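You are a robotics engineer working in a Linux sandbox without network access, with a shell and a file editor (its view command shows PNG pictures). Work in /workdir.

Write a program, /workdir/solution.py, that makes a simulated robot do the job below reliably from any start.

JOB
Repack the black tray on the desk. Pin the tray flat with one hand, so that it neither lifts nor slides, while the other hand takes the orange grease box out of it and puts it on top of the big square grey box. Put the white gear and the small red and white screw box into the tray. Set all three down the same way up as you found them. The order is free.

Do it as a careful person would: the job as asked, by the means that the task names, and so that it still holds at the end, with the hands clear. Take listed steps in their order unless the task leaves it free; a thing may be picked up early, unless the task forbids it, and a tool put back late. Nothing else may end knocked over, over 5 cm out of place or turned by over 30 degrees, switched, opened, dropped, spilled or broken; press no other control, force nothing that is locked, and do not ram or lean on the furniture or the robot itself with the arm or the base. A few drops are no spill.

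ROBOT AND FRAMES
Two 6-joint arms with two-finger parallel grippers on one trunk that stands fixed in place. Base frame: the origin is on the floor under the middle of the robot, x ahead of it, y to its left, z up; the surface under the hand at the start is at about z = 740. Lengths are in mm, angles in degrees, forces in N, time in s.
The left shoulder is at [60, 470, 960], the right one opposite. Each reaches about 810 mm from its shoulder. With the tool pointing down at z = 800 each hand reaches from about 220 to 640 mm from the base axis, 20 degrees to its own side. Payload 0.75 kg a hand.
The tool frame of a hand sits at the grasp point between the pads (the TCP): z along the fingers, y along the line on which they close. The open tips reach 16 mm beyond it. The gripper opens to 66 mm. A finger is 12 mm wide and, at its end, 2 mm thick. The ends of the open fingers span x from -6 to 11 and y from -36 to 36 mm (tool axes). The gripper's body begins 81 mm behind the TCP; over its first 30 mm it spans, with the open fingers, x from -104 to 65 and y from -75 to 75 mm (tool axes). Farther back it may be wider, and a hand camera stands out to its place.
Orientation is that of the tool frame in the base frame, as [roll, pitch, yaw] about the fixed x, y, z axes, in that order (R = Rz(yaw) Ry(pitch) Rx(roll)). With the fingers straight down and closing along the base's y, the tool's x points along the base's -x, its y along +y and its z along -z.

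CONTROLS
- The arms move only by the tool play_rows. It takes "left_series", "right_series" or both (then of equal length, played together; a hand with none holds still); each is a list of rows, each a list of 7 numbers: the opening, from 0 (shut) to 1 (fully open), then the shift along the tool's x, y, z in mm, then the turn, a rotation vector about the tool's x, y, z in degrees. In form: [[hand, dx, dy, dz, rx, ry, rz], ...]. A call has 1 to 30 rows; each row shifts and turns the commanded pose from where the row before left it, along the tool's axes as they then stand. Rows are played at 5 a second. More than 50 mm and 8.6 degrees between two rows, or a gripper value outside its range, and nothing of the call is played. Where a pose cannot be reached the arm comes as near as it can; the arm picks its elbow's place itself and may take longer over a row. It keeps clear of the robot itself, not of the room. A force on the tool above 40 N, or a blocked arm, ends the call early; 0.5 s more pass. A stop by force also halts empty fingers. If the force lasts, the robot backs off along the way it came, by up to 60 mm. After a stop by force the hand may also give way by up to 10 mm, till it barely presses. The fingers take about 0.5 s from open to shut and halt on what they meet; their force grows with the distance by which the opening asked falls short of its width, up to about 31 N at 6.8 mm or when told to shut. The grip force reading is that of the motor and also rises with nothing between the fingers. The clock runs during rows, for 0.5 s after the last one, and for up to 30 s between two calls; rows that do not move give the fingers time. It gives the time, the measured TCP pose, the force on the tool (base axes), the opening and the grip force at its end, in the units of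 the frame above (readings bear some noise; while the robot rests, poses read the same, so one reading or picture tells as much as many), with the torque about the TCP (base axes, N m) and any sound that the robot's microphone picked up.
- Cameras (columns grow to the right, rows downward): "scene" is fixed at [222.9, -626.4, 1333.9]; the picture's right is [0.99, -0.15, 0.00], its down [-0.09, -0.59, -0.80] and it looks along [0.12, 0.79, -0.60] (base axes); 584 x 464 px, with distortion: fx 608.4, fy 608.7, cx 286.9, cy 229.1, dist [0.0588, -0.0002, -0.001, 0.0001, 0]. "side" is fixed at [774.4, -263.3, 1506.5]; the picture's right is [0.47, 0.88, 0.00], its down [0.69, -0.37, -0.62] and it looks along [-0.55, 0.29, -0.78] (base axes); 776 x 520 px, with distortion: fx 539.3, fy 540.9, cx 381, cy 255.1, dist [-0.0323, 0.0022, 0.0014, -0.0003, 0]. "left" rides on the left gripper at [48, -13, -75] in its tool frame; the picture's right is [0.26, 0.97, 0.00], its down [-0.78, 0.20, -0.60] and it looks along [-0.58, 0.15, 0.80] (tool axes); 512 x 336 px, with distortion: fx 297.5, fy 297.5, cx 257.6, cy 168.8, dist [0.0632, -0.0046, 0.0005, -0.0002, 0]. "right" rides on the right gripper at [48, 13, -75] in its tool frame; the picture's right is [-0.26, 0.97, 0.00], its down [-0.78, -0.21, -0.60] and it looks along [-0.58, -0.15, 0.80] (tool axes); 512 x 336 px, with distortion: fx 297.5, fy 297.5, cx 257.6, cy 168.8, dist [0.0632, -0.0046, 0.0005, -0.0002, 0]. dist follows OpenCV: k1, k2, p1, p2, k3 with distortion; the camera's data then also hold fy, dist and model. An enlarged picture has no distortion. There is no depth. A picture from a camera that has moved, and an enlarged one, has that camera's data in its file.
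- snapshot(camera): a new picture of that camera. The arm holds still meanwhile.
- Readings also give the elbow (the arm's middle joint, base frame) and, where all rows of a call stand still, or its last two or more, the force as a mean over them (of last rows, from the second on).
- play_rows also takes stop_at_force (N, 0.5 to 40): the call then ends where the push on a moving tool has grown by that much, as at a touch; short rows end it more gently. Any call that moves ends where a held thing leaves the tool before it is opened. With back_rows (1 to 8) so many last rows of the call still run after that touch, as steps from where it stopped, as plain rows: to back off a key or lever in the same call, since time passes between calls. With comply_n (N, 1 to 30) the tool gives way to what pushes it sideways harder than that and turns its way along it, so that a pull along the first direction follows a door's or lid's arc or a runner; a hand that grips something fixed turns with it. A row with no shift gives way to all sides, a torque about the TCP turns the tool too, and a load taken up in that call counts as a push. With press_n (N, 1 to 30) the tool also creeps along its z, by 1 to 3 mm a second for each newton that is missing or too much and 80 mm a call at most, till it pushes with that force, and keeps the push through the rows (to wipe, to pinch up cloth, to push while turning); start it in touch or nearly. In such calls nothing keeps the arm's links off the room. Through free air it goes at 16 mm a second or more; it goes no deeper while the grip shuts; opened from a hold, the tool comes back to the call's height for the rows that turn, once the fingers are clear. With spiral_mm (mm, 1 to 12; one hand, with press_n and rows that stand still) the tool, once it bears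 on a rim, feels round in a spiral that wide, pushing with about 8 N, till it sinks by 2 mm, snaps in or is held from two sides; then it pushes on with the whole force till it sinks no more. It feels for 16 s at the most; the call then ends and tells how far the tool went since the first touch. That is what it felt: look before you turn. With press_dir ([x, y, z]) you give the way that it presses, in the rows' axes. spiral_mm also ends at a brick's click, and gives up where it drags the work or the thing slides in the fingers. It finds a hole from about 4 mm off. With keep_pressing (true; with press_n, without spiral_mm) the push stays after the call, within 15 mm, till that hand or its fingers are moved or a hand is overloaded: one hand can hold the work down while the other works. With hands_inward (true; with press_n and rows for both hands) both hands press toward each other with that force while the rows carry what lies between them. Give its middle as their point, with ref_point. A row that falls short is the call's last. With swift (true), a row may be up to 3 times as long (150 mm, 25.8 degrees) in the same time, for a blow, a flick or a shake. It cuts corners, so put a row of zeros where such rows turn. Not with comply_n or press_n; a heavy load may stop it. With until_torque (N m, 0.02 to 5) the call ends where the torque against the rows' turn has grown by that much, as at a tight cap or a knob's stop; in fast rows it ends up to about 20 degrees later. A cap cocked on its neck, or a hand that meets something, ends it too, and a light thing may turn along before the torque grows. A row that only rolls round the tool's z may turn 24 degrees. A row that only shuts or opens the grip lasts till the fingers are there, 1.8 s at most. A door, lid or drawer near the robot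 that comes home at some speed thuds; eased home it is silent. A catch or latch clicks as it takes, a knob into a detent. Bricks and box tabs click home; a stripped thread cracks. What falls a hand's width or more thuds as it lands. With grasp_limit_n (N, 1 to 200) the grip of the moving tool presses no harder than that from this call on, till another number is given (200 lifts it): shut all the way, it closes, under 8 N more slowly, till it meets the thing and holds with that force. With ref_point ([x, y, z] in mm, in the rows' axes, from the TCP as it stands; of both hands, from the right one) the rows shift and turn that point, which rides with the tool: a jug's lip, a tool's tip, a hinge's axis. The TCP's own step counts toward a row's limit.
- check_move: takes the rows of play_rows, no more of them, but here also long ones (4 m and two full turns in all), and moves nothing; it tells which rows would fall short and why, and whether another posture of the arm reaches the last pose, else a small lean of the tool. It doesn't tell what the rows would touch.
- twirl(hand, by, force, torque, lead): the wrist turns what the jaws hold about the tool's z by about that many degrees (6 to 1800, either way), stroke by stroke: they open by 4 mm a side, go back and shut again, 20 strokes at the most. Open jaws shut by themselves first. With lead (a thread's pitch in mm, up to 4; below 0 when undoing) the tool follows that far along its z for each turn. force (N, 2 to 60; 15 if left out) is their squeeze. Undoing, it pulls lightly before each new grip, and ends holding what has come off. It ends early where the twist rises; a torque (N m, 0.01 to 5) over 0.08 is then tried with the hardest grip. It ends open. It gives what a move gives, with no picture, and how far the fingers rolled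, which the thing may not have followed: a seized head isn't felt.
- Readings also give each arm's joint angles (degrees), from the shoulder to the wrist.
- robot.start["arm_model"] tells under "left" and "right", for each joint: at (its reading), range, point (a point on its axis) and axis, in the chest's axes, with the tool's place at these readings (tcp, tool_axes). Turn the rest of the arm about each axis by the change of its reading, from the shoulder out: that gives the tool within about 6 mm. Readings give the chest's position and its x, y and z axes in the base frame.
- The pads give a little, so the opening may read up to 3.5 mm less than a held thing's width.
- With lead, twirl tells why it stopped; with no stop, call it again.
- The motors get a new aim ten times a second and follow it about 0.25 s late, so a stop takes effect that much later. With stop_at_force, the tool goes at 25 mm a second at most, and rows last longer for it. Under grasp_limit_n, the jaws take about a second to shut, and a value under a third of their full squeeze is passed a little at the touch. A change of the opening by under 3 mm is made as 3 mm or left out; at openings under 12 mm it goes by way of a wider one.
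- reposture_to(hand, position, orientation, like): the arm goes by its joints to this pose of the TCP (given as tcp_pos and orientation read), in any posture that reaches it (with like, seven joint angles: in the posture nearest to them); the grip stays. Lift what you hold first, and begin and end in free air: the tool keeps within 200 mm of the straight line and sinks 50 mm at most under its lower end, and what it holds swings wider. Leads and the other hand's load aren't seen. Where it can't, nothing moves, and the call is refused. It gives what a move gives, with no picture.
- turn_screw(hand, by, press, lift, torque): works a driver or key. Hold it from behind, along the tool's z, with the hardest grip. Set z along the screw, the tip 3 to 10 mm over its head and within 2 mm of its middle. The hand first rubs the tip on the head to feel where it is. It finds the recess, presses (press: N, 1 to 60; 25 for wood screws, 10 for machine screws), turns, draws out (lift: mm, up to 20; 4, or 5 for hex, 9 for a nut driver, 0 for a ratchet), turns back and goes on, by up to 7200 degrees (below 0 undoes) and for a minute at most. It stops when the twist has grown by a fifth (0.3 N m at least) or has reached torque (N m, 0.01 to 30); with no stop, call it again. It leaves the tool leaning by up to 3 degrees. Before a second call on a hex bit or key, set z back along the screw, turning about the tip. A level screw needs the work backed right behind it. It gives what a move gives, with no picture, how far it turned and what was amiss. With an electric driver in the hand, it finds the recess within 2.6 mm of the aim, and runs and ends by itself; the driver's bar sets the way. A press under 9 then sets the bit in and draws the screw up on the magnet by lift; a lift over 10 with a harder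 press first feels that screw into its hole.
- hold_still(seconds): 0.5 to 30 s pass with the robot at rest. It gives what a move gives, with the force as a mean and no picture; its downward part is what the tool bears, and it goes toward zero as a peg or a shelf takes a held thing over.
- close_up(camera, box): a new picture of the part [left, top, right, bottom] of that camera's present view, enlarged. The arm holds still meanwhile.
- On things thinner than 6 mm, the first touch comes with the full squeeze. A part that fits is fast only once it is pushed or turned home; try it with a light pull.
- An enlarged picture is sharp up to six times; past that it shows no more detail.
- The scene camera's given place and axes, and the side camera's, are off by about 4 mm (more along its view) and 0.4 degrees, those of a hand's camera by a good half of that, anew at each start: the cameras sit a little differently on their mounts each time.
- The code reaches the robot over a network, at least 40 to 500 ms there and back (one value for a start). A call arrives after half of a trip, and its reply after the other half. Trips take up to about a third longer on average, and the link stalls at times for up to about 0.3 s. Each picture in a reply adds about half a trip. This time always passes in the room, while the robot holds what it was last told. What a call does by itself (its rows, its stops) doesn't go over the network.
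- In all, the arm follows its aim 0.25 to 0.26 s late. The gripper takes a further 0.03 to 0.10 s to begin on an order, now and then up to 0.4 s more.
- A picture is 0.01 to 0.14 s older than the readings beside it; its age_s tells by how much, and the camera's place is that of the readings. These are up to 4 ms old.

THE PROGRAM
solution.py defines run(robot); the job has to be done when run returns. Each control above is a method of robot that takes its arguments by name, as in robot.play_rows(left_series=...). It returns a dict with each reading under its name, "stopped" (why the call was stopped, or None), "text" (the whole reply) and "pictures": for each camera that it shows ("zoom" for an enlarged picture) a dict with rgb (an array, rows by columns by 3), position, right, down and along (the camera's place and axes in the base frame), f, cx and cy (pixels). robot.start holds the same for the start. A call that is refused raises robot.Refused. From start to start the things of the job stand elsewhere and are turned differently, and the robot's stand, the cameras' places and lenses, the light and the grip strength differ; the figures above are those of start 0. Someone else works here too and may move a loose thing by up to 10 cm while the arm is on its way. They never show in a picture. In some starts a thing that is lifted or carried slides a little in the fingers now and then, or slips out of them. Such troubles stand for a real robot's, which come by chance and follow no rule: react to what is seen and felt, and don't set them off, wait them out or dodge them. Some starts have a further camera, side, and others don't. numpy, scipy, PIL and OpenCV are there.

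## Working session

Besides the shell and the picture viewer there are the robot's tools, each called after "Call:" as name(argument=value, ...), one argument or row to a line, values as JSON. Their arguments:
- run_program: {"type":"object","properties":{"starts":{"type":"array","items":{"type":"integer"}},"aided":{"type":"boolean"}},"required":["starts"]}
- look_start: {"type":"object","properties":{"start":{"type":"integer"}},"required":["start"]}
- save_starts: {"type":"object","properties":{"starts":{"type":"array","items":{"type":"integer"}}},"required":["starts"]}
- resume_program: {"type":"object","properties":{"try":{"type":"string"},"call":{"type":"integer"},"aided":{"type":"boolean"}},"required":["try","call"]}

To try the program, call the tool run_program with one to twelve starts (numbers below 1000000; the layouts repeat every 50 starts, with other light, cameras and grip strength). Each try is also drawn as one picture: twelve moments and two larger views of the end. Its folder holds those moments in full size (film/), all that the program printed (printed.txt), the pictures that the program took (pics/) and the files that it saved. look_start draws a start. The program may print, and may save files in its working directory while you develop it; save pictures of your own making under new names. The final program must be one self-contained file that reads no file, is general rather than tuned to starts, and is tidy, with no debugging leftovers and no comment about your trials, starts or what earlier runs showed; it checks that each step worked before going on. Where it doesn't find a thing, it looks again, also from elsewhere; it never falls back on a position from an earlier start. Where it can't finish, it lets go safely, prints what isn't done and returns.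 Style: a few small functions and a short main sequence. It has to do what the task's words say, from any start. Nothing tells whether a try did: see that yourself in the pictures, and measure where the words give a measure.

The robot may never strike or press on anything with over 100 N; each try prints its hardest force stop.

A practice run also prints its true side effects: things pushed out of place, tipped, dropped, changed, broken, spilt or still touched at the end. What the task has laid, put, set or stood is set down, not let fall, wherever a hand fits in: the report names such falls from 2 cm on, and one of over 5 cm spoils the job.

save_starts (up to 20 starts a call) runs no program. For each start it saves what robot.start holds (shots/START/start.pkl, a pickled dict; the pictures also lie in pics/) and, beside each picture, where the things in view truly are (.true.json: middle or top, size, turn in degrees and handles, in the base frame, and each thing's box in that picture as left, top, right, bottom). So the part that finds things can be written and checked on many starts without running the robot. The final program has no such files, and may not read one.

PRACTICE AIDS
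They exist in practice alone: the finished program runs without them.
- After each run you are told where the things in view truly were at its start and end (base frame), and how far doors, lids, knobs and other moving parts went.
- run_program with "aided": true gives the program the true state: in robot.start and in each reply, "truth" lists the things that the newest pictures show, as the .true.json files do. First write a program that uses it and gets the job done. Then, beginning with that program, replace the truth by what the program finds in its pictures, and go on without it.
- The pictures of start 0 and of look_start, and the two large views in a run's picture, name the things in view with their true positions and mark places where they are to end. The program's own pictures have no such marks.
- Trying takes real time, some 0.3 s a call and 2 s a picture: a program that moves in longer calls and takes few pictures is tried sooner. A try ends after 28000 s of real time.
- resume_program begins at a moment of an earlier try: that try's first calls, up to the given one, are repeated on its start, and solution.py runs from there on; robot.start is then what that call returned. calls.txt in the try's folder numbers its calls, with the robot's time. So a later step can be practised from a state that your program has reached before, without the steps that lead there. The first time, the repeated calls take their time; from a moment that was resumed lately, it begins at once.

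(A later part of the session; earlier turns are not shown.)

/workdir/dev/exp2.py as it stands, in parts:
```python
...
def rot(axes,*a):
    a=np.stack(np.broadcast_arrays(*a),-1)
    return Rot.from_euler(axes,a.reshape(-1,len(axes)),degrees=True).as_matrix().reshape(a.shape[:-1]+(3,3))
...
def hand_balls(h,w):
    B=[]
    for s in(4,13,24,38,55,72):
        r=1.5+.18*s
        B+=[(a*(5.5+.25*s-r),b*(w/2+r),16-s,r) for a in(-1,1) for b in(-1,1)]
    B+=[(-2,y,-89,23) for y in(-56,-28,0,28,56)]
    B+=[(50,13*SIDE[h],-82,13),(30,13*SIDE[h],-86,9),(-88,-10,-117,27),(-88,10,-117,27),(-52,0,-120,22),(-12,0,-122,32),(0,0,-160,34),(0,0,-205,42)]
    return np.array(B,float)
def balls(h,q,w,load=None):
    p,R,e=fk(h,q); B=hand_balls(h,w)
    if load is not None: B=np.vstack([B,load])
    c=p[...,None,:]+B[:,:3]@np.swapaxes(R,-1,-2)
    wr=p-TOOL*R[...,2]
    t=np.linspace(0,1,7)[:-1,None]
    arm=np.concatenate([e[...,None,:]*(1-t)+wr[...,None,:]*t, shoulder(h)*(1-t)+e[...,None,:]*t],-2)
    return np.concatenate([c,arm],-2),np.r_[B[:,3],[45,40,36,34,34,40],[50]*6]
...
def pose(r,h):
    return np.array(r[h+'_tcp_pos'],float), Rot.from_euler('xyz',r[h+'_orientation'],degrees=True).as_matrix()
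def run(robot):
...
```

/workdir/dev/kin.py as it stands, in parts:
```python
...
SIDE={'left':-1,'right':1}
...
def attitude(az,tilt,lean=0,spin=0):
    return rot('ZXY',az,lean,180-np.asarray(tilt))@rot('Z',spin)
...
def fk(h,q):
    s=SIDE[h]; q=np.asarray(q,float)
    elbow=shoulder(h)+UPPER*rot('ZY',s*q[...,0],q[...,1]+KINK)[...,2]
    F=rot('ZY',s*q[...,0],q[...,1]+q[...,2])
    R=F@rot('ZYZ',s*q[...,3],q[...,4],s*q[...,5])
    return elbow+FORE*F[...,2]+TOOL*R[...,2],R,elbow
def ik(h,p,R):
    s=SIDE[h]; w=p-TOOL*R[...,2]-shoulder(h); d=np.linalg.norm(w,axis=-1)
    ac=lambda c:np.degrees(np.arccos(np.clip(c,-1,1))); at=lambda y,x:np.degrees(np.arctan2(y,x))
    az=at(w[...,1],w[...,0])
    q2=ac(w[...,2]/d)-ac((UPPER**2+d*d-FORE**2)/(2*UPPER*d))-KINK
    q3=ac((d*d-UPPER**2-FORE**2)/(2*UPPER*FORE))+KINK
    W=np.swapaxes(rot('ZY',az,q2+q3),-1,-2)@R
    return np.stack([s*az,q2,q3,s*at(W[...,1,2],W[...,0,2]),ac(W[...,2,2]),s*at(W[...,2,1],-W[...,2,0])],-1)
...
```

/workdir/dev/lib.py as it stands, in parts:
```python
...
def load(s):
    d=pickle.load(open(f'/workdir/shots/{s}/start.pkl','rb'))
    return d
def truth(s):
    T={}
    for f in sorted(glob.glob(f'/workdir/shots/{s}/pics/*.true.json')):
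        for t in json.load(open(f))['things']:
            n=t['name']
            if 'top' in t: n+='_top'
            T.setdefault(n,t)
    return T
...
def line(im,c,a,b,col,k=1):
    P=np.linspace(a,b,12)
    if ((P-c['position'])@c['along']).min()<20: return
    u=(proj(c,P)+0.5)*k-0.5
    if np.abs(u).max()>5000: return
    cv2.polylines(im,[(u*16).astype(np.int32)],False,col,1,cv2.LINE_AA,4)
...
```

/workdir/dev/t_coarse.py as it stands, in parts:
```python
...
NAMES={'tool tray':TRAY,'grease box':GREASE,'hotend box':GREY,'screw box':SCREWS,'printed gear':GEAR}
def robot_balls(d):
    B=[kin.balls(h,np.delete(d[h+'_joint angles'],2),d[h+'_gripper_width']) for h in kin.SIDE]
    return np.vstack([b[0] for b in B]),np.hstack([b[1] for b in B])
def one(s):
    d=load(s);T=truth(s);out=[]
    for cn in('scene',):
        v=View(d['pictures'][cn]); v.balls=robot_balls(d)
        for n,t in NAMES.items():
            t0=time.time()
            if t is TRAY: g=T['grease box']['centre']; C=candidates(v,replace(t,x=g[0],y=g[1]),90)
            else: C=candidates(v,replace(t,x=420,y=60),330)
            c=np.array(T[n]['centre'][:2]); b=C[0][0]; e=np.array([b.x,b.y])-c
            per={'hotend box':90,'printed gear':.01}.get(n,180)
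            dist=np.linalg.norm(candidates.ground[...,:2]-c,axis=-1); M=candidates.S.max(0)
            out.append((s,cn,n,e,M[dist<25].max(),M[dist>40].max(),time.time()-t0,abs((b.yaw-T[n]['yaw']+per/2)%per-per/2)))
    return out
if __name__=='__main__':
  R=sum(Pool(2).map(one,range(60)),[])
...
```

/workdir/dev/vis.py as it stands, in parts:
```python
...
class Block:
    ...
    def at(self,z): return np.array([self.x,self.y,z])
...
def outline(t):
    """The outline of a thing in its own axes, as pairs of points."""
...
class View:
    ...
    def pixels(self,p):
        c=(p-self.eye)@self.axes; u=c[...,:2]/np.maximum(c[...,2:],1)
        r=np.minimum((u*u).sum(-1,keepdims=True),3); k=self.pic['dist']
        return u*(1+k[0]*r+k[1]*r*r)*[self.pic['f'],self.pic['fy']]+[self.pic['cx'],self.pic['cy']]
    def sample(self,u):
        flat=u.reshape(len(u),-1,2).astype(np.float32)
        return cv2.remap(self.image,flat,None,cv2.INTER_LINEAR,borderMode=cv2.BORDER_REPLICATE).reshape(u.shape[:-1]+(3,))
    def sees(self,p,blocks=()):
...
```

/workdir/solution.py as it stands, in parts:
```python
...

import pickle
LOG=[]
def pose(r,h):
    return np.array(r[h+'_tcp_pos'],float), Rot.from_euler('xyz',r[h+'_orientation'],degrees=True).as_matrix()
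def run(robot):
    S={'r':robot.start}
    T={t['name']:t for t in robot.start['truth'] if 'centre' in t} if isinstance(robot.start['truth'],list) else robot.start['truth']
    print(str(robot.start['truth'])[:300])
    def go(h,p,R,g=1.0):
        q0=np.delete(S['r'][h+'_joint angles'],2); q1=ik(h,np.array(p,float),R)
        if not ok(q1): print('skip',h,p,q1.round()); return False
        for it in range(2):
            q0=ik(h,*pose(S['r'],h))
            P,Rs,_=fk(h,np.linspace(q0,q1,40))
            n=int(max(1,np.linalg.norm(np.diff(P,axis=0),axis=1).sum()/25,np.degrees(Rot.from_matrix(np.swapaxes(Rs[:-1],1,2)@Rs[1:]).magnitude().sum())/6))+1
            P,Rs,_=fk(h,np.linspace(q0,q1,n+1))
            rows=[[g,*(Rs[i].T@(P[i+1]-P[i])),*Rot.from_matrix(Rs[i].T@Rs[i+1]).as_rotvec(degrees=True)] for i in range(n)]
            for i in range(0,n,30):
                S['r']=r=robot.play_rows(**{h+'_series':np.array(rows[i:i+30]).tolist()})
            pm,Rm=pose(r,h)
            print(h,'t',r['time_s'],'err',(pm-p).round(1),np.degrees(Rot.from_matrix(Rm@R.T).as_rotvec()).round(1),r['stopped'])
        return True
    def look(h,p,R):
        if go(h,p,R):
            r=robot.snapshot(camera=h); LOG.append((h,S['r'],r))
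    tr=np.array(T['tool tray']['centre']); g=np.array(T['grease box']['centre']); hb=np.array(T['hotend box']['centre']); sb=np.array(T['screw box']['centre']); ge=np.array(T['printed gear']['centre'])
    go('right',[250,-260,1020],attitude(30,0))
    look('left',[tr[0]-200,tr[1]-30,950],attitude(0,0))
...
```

```bash
cd /workdir/dev; cat >> vis.py <<'E'

def edges(t):
    """Pieces of the upper and the lower outline of a thing, in its own axes."""
    a,b=outline(t); e=np.stack([a,b],1)
    return np.concatenate([np.dstack([e,np.full(e.shape[:2],z)]) for z in(t.top,t.foot)])
def shifted(t,d): return replace(t,x=t.x+d[0],y=t.y+d[1],yaw=t.yaw+d[2])
def fit(view,things,doubts,blocks=(),spans=(9,6,4,2.5,2)):
    """Fit outlines to the picture: gives the view's turn and shift, the things, and the share of each outline that was seen."""
    E=[edges(t) for t in things]; owner=np.repeat(np.arange(len(E)),[len(e) for e in E])
    sigma=np.r_[np.repeat(view.doubt,3),np.ravel([(d,d,d/2) for d in doubts])]
    def state(x):
        turn=Rotation.from_rotvec(x[:3],degrees=True).as_matrix()
        return view.moved(turn,x[3:6]),[shifted(t,d) for t,d in zip(things,x[6:].reshape(-1,3))]
    def points(ts): return np.vstack([e@rot('Z',t.yaw).T+t.at(0) for e,t in zip(E,ts)])
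    def middles(x):
        v,ts=state(x); return v.pixels(points(ts).mean(1))
    x=np.zeros(len(sigma))
    for span in spans:
        v,ts=state(x); p=points(ts); u=v.pixels(p)
        seen=v.sees(p.mean(1),[*ts,*blocks])
        along=u[:,1]-u[:,0]; n=along[:,::-1]*[1,-1]/np.linalg.norm(along,axis=1,keepdims=True)
        scale=view.pic['f']/np.linalg.norm(p.mean((0,1))-v.eye)
        offs=np.linspace(-1.5,1.5,41)*max(span*scale,2)
        strip=u[:,0,None,None]+np.linspace(.1,.9,7)[:,None,None]*along[:,None,None]+offs[:,None]*n[:,None,None]
        slope=np.sqrt(v.sample(strip+.8*n[:,None,None])).mean(1)-np.sqrt(v.sample(strip-.8*n[:,None,None])).mean(1)
        strength=np.linalg.norm(slope,axis=-1)
        peak=(strength>=np.roll(strength,1,1))&(strength>=np.roll(strength,-1,1))
        best=(peak*np.sqrt(strength)*np.exp(-(offs/offs[-1]*1.2)**2)).argmax(1)
        weight=seen*np.clip(strength[np.arange(len(u)),best]/1.2,0,1)**2
        goal=u.mean(1)+offs[best,None]*n
        for _ in range(4):
            m=middles(x); miss=((goal-m)*n).sum(1)
            J=np.stack([((middles(x+.05*d)-m)*n).sum(1)/.05 for d in np.eye(len(x))],1)
            noise=max(span*scale/3,.7)
            w=weight/(1+(miss/noise)**2)/noise**2/2
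            x+=np.linalg.solve(J.T*w@J+np.diag(sigma**-2.),J.T*w@miss-x/sigma**2)
    hit=weight*(np.abs(miss)<max(scale*1.0,1))
    share=[hit[owner==k].sum()/max(seen[owner==k].sum(),8) for k in range(len(E))]
    fit.dbg=(u,seen,hit,goal)
    return x,*state(x),share
def moved(self,turn,shift):
    v=copy.copy(self); f=lambda p:(p-self.pivot)@turn.T+self.pivot+shift
    v.eye=f(self.eye); v.axes=turn@self.axes; v.pivot=self.pivot+shift
    if self.riding: v.balls=(f(self.balls[0]),self.balls[1])
    return v
import copy
View.moved=moved; View.riding=False
E
cat > t_fit.py <<'E'
from t_coarse import *
np.set_printoptions(suppress=True,linewidth=200)
def true_things(T):
    return {t.name:replace(t,x=T[n]['centre'][0],y=T[n]['centre'][1],yaw=T[n]['yaw']) for n,t in NAMES.items()}
def handview(h,r,pic):
    v=View(pic); v.pivot=np.array(r[h+'_tcp_pos']); v.doubt=(3.,6.); v.riding=True
    R=Rotation.from_euler('xyz',r[h+'_orientation'],degrees=True).as_matrix(); B=kin.hand_balls(h,r[h+'_gripper_width'])[:24]
    v.balls=(v.pivot+B[:,:3]@R.T,B[:,3]*1.1+.5); return v,R
def draw(v):
    im=v.pic['rgb'][:,:,::-1].copy(); u,seen,hit,goal=fit.dbg
    for a,s_,h_ in zip(u,seen,hit):
        if s_: cv2.line(im,*[tuple((p*16).astype(int)) for p in a],(0,255,0) if h_>.4 else (0,0,255),1,cv2.LINE_AA,4)
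    return im
if __name__=='__main__':
  for s in(2,12):
    st,L=pickle.load(open(f'../runs/006_start{s}/log.pkl','rb')); W=true_things(truth(s)); ims=[]
    for h,r,sn in L:
        v,R=handview(h,r,sn['pictures'][h]); ts=list(W.values())
        x,v2,ts2,share=fit(v,ts,[.3]*5,spans=(25,18,12,9,6,4,2.5,2))
        print(h[0],np.delete(r[h+'_joint angles'],2).round(),'rot',x[:3].round(1),'tool',(x[:3]@R).round(1),'shift',x[3:6].round(1),np.round(share,1))
        ims.append(draw(v))
    ims+=[ims[0]*0]*(20-len(ims))
    cv2.imwrite(f'v{s}.png',np.vstack([np.hstack(ims[i*4:i*4+4]) for i in range(4)]))
E
python3 t_fit.py
```

```text
l [59. 19. 85. -0. 75. 59.] rot [-1.9  1.2 -0.7] tool [1.9 1.2 0.7] shift [ 0.4 -1.7 -2.7] [0.3 0.3 0.4 0.3 0.1]
l [59. 26. 81. -9. 68. 62.] rot [-3.6  0.5  1.8] tool [ 3.3  0.5 -2.4] shift [-8.4 -0.1  5.8] [0.6 0.5 0.8 0.  0. ]
l [ 54.  41.  74. -26.  52.  68.] rot [ 3.8 -1.6  2. ] tool [-4.3 -1.7 -0.1] shift [ 0.2 -2.7 -2.3] [0.6 0.6 0.  0.  0. ]
l [ 54.  44.  74. -26.  50.  68.] rot [-3.9  3.1  3.2] tool [ 2.2  3.1 -4.5] shift [-5.4  6.7 -1.4] [0.8 1.  0.  0.  0. ]
l [ 58.  40.  84. -44.  45.  86.] rot [ 5.2 -2.2  3. ] tool [-6.  -2.2  0.5] shift [-2.9  4.  -6.8] [0.7 0.8 0.  0.  0. ]
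l [ 50.  34.  92. -21.  27.  36.] rot [-4.   2.5  4. ] tool [ 2.   0.1 -5.8] shift [-0.7  9.9  2.8] [0.9 1.  0.  0.  0. ]
l [ 44.  53.  49.   4.  75. -48.] rot [-5.4  1.1  2.8] tool [ 0.8 -5.4 -2.9] shift [-4.9  3.3  8. ] [0.8 0.9 0.  0.  0. ]
l [  54.   42.   75.  -26.   51. -112.] rot [-2.1  4.5  2.8] tool [-0.7 -4.5 -3.4] shift [-1.6  5.3 -1.7] [1.  1.  0.  0.1 0.1]
l [  51.   42.   64.  -12.   64. -125.] rot [3.7 2.1 2.2] tool [ 4.2 -2.1 -1.2] shift [-5.7 -8.9 -2.4] [0.7 1.  0.  0.6 0.2]
l [ 44.  12. 113.  -0.  55. -46.] rot [-4.7  2.7  4.1] tool [ 2.7 -4.7 -4.1] shift [-4.4 -0.8  4.7] [0.5 1.  1.  1.  0.6]
r [62. 30. 87.  0. 63. 62.] rot [ 1.8  1.5 -3.1] tool [-1.8  1.5  3.1] shift [-4.   1.3  0.8] [0.9 0.2 0.  1.  0.6]
r [ 68.  13. 124. -32.  16.  45.] rot [ 1.6  1.8 -3.2] tool [-0.5 -0.1  4. ] shift [-0.7 -4.2 -0.1] [0.6 1.  0.9 1.  0.6]
r [  71.   16.  136. -137.   21.  153.] rot [-0.4  0.6 -1.7] tool [1.1 0.7 1.3] shift [ 4.1 -6.2 -5.1] [0.6 0.3 0.2 0.5 0.2]
r [ 56.  19. 110.  19.  36. -48.] rot [ 1.8  2.3 -3.2] tool [-1.1 -1.8  3.8] shift [ 3.3 -2.3  2.3] [0.5 0.  0.9 0.8 0.4]
r [52. 34. 80.  0. 66. 52.] rot [ 0.4  3.2 -6.1] tool [-0.4  3.2  6.1] shift [ 1.1  3.9 -2.8] [0.  0.1 0.  0.  0.9]
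r [ 65.  24. 108. -42.  37.  86.] rot [ 1.2  0.9 -1.5] tool [-0.4  0.6  2. ] shift [-4.6 -4.8 -2.7] [0.5 0.  0.  0.  0.4]
r [ 66.  38.  89. -63.  27.  87.] rot [ 2.   2.1 -2.6] tool [-0.1  0.8  3.8] shift [-1.5 -7.8 -3.4] [0.9 0.9 0.2 0.  0. ]
l [54. 25. 76.  0. 79. 54.] rot [-2.3  1.6  2.8] tool [ 2.3  1.6 -2.8] shift [-7.2 -0.9  0.2] [0.8 0.6 0.7 0.  0. ]
l [54. 32. 71. -8. 71. 56.] rot [-2.7  1.7  2.9] tool [ 2.2  1.7 -3.4] shift [-6.3  0.4  0.1] [0.9 0.5 0.7 0.  0. ]
l [ 50.  47.  64. -24.  55.  61.] rot [-2.5  2.6  3.1] tool [ 0.9  2.6 -3.8] shift [-0.3  2.6  0.2] [0.9 1.  0.  0.  0. ]
l [ 49.  50.  61. -23.  54.  60.] rot [-3.2  2.2  3. ] tool [ 1.6  2.2 -4.1] shift [ 0.1  3.5 -0.4] [0.9 1.  0.  0.  0. ]
l [ 53.  45.  73. -40.  46.  78.] rot [-2.7  3.   3.7] tool [ 0.1  3.  -4.6] shift [-1.   5.   0.1] [1. 1. 0. 0. 0.]
l [ 45.  39.  82. -14.  31.  26.] rot [-3.   1.5  4.1] tool [ 0.9 -0.2 -5.3] shift [-1.7  4.6  2. ] [0.9 0.9 0.  0.  0. ]
l [  50.   48.   63.  -23.   55. -119.] rot [0.2 2.1 2.8] tool [ 1.4 -2.1 -2.5] shift [-2.1  2.8 -2.4] [0.9 0.9 0.  0.  0. ]
l [  47.   52.   48.  -11.   71. -130.] rot [-1.9  3.3  3.3] tool [-1.  -3.3 -3.7] shift [-1.6  2.4 -3.5] [0.4 1.  0.  1.  0.2]
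l [ 36.  11. 114.   1.  55. -54.] rot [-2.2  1.8  4.3] tool [ 1.7 -2.2 -4.3] shift [-2.4 -3.1  2.2] [0.5 0.8 1.  0.6 0.3]
r [59. 27. 92.  0. 61. 59.] rot [-1.7  2.1  0.2] tool [ 1.7  2.1 -0.2] shift [-0.5 11.6 -3.4] [0.6 0.  0.  0.8 0.2]
r [ 62.  11. 128. -28.  13.  37.] rot [-0.6 -2.1 -1.4] tool [ 2.4 -0.9  0.3] shift [-5.9 -2.9 -6. ] [0.4 0.5 0.1 0.4 0.2]
r [ 51.  17. 113.  22.  36. -55.] rot [-2.7 -0.1 -2.5] tool [1.  2.6 2.4] shift [0.6 7.3 8.4] [0.5 0.  0.3 0.4 0. ]
r [38. 42. 66.  0. 72. 38.] rot [ 2.2  0.7 -1.5] tool [-2.2  0.7  1.5] shift [ 2.3  2.7 -7.7] [0. 0. 0. 0. 1.]
r [ 46.  26. 105. -38.  29.  66.] rot [ 1.7  0.3 -0.7] tool [-1.2 -0.1  1.5] shift [-0.8  5.3 -4.7] [0.6 0.  0.  0.  0.9]
r [ 61.  42.  82. -56.  25.  75.] rot [0.2 0.8 3.1] tool [-2.6  0.5 -1.8] shift [-11.6   1.7   3.1] [0.9 0.9 0.  0.  0. ]
```

View /workdir/dev/v2.png

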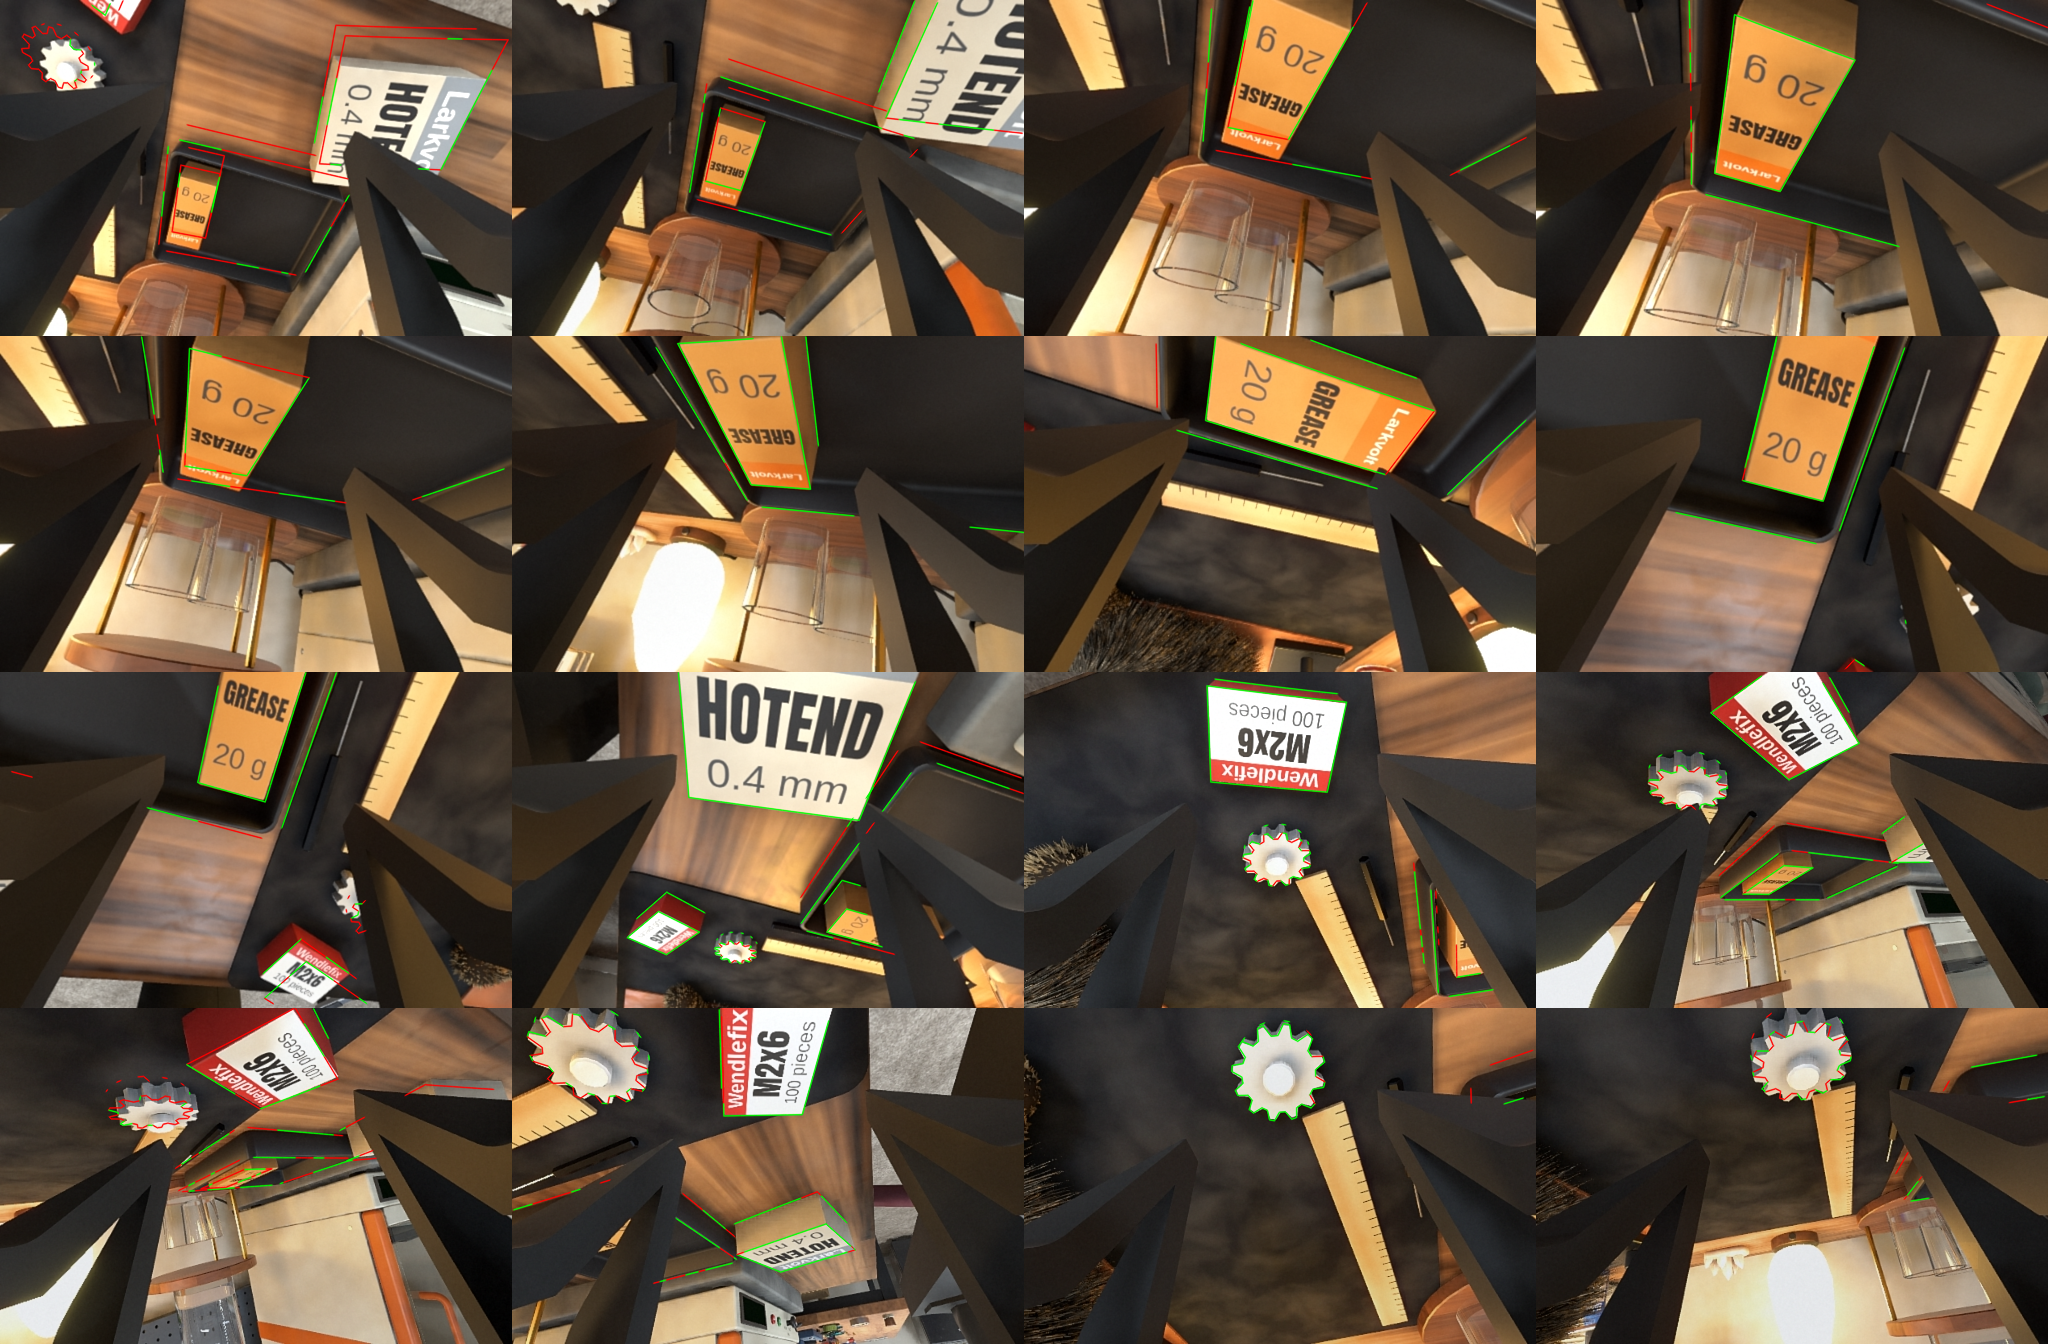

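```bash
cd /workdir; python3 - <<'E'
k=open('dev/kin.py').read()
s=k+'''
import pickle
LOG=[]
def pose(r,h):
    return np.array(r[h+'_tcp_pos'],float), Rot.from_euler('xyz',r[h+'_orientation'],degrees=True).as_matrix()
def run(robot):
    Q={h:ik(h,*pose(robot.start,h)) for h in SIDE}
    rng=np.random.default_rng(0)
    def go(h,q1,g=1.0):
        q0=Q[h]
        P,Rs,_=fk(h,np.linspace(q0,q1,41))
        n=int(max(1,40*np.linalg.norm(np.diff(P,axis=0),axis=1).max()/25,40*np.degrees(Rot.from_matrix(np.swapaxes(Rs[:-1],1,2)@Rs[1:]).magnitude().max())/6))+1
        P,Rs,_=fk(h,np.linspace(q0,q1,n+1))
        rows=[[g,*(Rs[i].T@(P[i+1]-P[i])),*Rot.from_matrix(Rs[i].T@Rs[i+1]).as_rotvec(degrees=True)] for i in range(n)]+[[g,0,0,0,0,0,0]]
        for i in range(0,n+1,30):
            r=robot.play_rows(**{h+'_series':np.array(rows[i:i+30]).tolist()})
        Q[h]=q1; LOG.append((h,q0,q1,ik(h,*pose(r,h)),r))
    for h in SIDE:
        o='left' if h=='right' else 'right'; s=SIDE[h]
        go(o,ik(o,np.array([230,280*s,1030.]),attitude(-50*s,0)))
        for p,R in[([300,-150*s,900],attitude(30*s,0)),([400,30,880],attitude(10*s,25)),([330,30*s,880],attitude(20*s,10))]:
            q=ik(h,np.array(p,float),R); go(h,q)
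            for k in range(8):
                d=rng.choice([-1,1],6)*np.array([2,2.5,2.5,4,4,4]) if k%2==0 else -d
                go(h,Q[h]+d)
    pickle.dump(LOG,open('log.pkl','wb'))
'''
open('solution.py','w').write(s); open('dev/exp3.py','w').write(s)
E
```

```text
(no output)
```

Call:
run_program(
  starts=[1,12,17],
  aided=true,
)

```text
start 1: the program ran to its end; ended at 79 s after 56 calls; force stops 0; side effects: none; picture: runs/007_start1/film.png
truly, at the start (base frame, mm): tool tray middle [540.0, 117.0, 756.0], turned -90.0 degrees; grease box middle [530.0, 55.0, 761.0], turned -90.0 degrees; hotend box middle [353.0, 102.0, 760.0], turned 174.0 degrees; printed gear middle [357.0, -111.0, 753.0], turned -168.0 degrees; tool tray top [540.0, 117.0, 744.0], turned -90.0 degrees; screw box middle [377.0, -27.0, 755.0], turned 72.0 degrees; bodkin middle [500.0, -14.0, 747.0], turned 5.0 degrees; printer door middle [475.0, 410.0, 1046.0], turned to 0.0 degrees (shut 0.0, open 115.0); ruler middle [580.0, -55.0, 745.0], turned -86.0 degrees; desk vise crank middle [660.0, -324.0, 933.0], turned to 0.0 degrees (shut 0.0, open 360.0); desk vise cam lever middle [676.0, -357.0, 904.0], turned to -0.0 degrees (shut 0.0, open 70.0); decanter middle [735.0, 76.0, 999.0], turned -75.0 degrees; build plate middle [644.0, 425.0, 916.0], turned -90.0 degrees; whisky glass middle [699.0, 46.0, 799.0], turned -90.0 degrees; plush cat middle [437.0, -561.0, 853.0], turned -90.0 degrees; whisky stand middle [735.0, 76.0, 822.0], turned -90.0 degrees
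truly, at the end (base frame, mm): tool tray middle [540.0, 117.0, 756.0], turned -90.0 degrees; grease box middle [530.0, 55.0, 761.0], turned -90.0 degrees; hotend box middle [353.0, 102.0, 760.0], turned 174.0 degrees; printed gear middle [357.0, -111.0, 753.0], turned -168.0 degrees; tool tray top [540.0, 117.0, 744.0], turned -90.0 degrees; screw box middle [377.0, -27.0, 755.0], turned 72.0 degrees; bodkin middle [500.0, -14.0, 747.0], turned 5.0 degrees; printer door middle [475.0, 410.0, 1046.0], turned to 0.0 degrees (shut 0.0, open 115.0); ruler middle [580.0, -55.0, 745.0], turned -86.0 degrees; whisky glass middle [699.0, 46.0, 799.0], turned -90.0 degrees; whisky stand middle [735.0, 76.0, 822.0], turned -90.0 degrees; decanter middle [735.0, 76.0, 999.0], turned -75.0 degrees
truly, parts that move: printer door turns from 0 (shut) to 115 (open) degrees: 0 at the start, 0 to 0 on the way, 0 at the end; desk vise crank turns from 0 (shut) to 360 (open) degrees: 0 at the start, 0 to 0 on the way, 0 at the end; desk vise cam lever turns from 0 (shut) to 70 (open) degrees: -0 at the start, -0 to -0 on the way, -0 at the end; printer heated bed slides from 0 (shut) to 252 (open) mm: -0 at the start, -0 to -0 on the way, -0 at the end; salt lamp button slides from 0 (shut) to 3 (open) mm: -0 at the start, -0 to -0 on the way, -0 at the end

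start 12: the program ran to its end; ended at 89 s after 56 calls; force stops 0; side effects: none; picture: runs/007_start12/film.png
truly, at the start (base frame, mm): tool tray middle [540.0, 117.0, 756.0], turned -90.0 degrees; grease box middle [530.0, 55.0, 761.0], turned -90.0 degrees; hotend box middle [349.0, 253.0, 760.0], turned 103.0 degrees; printed gear middle [478.0, -148.0, 753.0], turned -31.0 degrees; tool tray top [540.0, 117.0, 744.0], turned -90.0 degrees; screw box middle [295.0, -84.0, 755.0], turned 78.0 degrees; bodkin middle [500.0, -14.0, 747.0], turned 5.0 degrees; ruler middle [580.0, -55.0, 745.0], turned -86.0 degrees; printer door middle [475.0, 410.0, 1046.0], turned to 0.0 degrees (shut 0.0, open 115.0); desk vise crank middle [660.0, -324.0, 933.0], turned to 0.0 degrees (shut 0.0, open 360.0); whisky glass middle [699.0, 46.0, 799.0], turned -90.0 degrees; decanter middle [735.0, 76.0, 999.0], turned -75.0 degrees; printer stop button middle [474.0, 405.0, 821.0], slid to -0.0 (shut 0.0, open 3.0); whisky stand middle [735.0, 76.0, 822.0], turned -90.0 degrees; desk vise middle [667.0, -365.0, 845.0], turned 10.0 degrees; salt lamp button middle [772.0, -125.0, 749.0], slid to -0.0 (shut 0.0, open 3.0)
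truly, at the end (base frame, mm): tool tray middle [540.0, 117.0, 756.0], turned -90.0 degrees; grease box middle [530.0, 55.0, 761.0], turned -90.0 degrees; hotend box middle [349.0, 253.0, 760.0], turned 103.0 degrees; printed gear middle [478.0, -148.0, 753.0], turned -31.0 degrees; tool tray top [540.0, 117.0, 744.0], turned -90.0 degrees; screw box middle [295.0, -84.0, 755.0], turned 78.0 degrees; bodkin middle [500.0, -14.0, 747.0], turned 5.0 degrees; printer door middle [475.0, 410.0, 1046.0], turned to 0.0 degrees (shut 0.0, open 115.0); ruler middle [580.0, -55.0, 745.0], turned -86.0 degrees; printer stop button middle [474.0, 405.0, 821.0], slid to -0.0 (shut 0.0, open 3.0); whisky glass middle [699.0, 46.0, 799.0], turned -90.0 degrees; whisky stand middle [735.0, 76.0, 822.0], turned -90.0 degrees; decanter middle [735.0, 76.0, 999.0], turned -75.0 degrees
truly, parts that move: printer door turns from 0 (shut) to 115 (open) degrees: 0 at the start, 0 to 0 on the way, 0 at the end; desk vise crank turns from 0 (shut) to 360 (open) degrees: 0 at the start, 0 to 0 on the way, 0 at the end; printer stop button slides from 0 (shut) to 3 (open) mm: -0 at the start, -0 to -0 on the way, -0 at the end; salt lamp button slides from 0 (shut) to 3 (open) mm: -0 at the start, -0 to -0 on the way, -0 at the end

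start 17: the program ran to its end; ended at 98 s after 56 calls; force stops 0; side effects: none; picture: runs/007_start17/film.png
truly, at the start (base frame, mm): tool tray middle [540.0, 117.0, 756.0], turned -90.0 degrees; grease box middle [530.0, 55.0, 761.0], turned -90.0 degrees; hotend box middle [351.0, 238.0, 760.0], turned 45.0 degrees; printed gear middle [381.0, -74.0, 753.0], turned -175.0 degrees; tool tray top [540.0, 117.0, 744.0], turned -90.0 degrees; screw box middle [303.0, -118.0, 755.0], turned 5.0 degrees; printer door middle [475.0, 410.0, 1046.0], turned to 0.0 degrees (shut 0.0, open 115.0); bodkin middle [500.0, -14.0, 747.0], turned 5.0 degrees; ruler middle [580.0, -55.0, 745.0], turned -86.0 degrees; build plate middle [644.0, 425.0, 916.0], turned -90.0 degrees; printer model dial middle [463.0, 510.0, 818.0], turned to -60.0 degrees (shut -60.0, open 60.0); feeder fourth feed button middle [558.0, 290.0, 1331.0], slid to -0.0 (shut 0.0, open 3.0); feeder third feed button middle [558.0, 330.0, 1331.0], slid to -0.0 (shut 0.0, open 3.0); printer heated bed middle [677.0, 425.0, 908.0], slid to -0.0 (shut 0.0, open 252.0); decanter middle [735.0, 76.0, 999.0], turned -75.0 degrees; filament tube middle [650.0, 218.0, 1297.0]
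truly, at the end (base frame, mm): tool tray middle [540.0, 117.0, 756.0], turned -90.0 degrees; grease box middle [530.0, 55.0, 761.0], turned -90.0 degrees; hotend box middle [351.0, 238.0, 760.0], turned 45.0 degrees; printed gear middle [381.0, -74.0, 753.0], turned -175.0 degrees; tool tray top [540.0, 117.0, 744.0], turned -90.0 degrees; screw box middle [303.0, -118.0, 755.0], turned 5.0 degrees; bodkin middle [500.0, -14.0, 747.0], turned 5.0 degrees; printer door middle [475.0, 410.0, 1046.0], turned to 0.0 degrees (shut 0.0, open 115.0); ruler middle [580.0, -55.0, 745.0], turned -86.0 degrees; whisky glass middle [699.0, 46.0, 799.0], turned -90.0 degrees; printer model dial middle [463.0, 510.0, 818.0], turned to -60.0 degrees (shut -60.0, open 60.0); whisky stand middle [735.0, 76.0, 822.0], turned -90.0 degrees; decanter middle [735.0, 76.0, 999.0], turned -75.0 degrees; feeder fourth feed button middle [558.0, 290.0, 1331.0], slid to -0.0 (shut 0.0, open 3.0)
truly, parts that move: printer door turns from 0 (shut) to 115 (open) degrees: 0 at the start, 0 to 0 on the way, 0 at the end; printer model dial turns from -60 (shut) to 60 (open) degrees: -60 at the start, -60 to -60 on the way, -60 at the end; feeder fourth feed button slides from 0 (shut) to 3 (open) mm: -0 at the start, -0 to -0 on the way, -0 at the end; feeder third feed button slides from 0 (shut) to 3 (open) mm: -0 at the start, -0 to -0 on the way, -0 at the end; printer heated bed slides from 0 (shut) to 252 (open) mm: -0 at the start, -0 to -0 on the way, -0 at the end; desk vise crank turns from 0 (shut) to 360 (open) degrees: 0 at the start, 0 to 0 on the way, 0 at the end; salt lamp button slides from 0 (shut) to 3 (open) mm: -0 at the start, -0 to -0 on the way, -0 at the end; desk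 vise cam lever turns from 0 (shut) to 70 (open) degrees: -0 at the start, -0 to -0 on the way, -0 at the end
```

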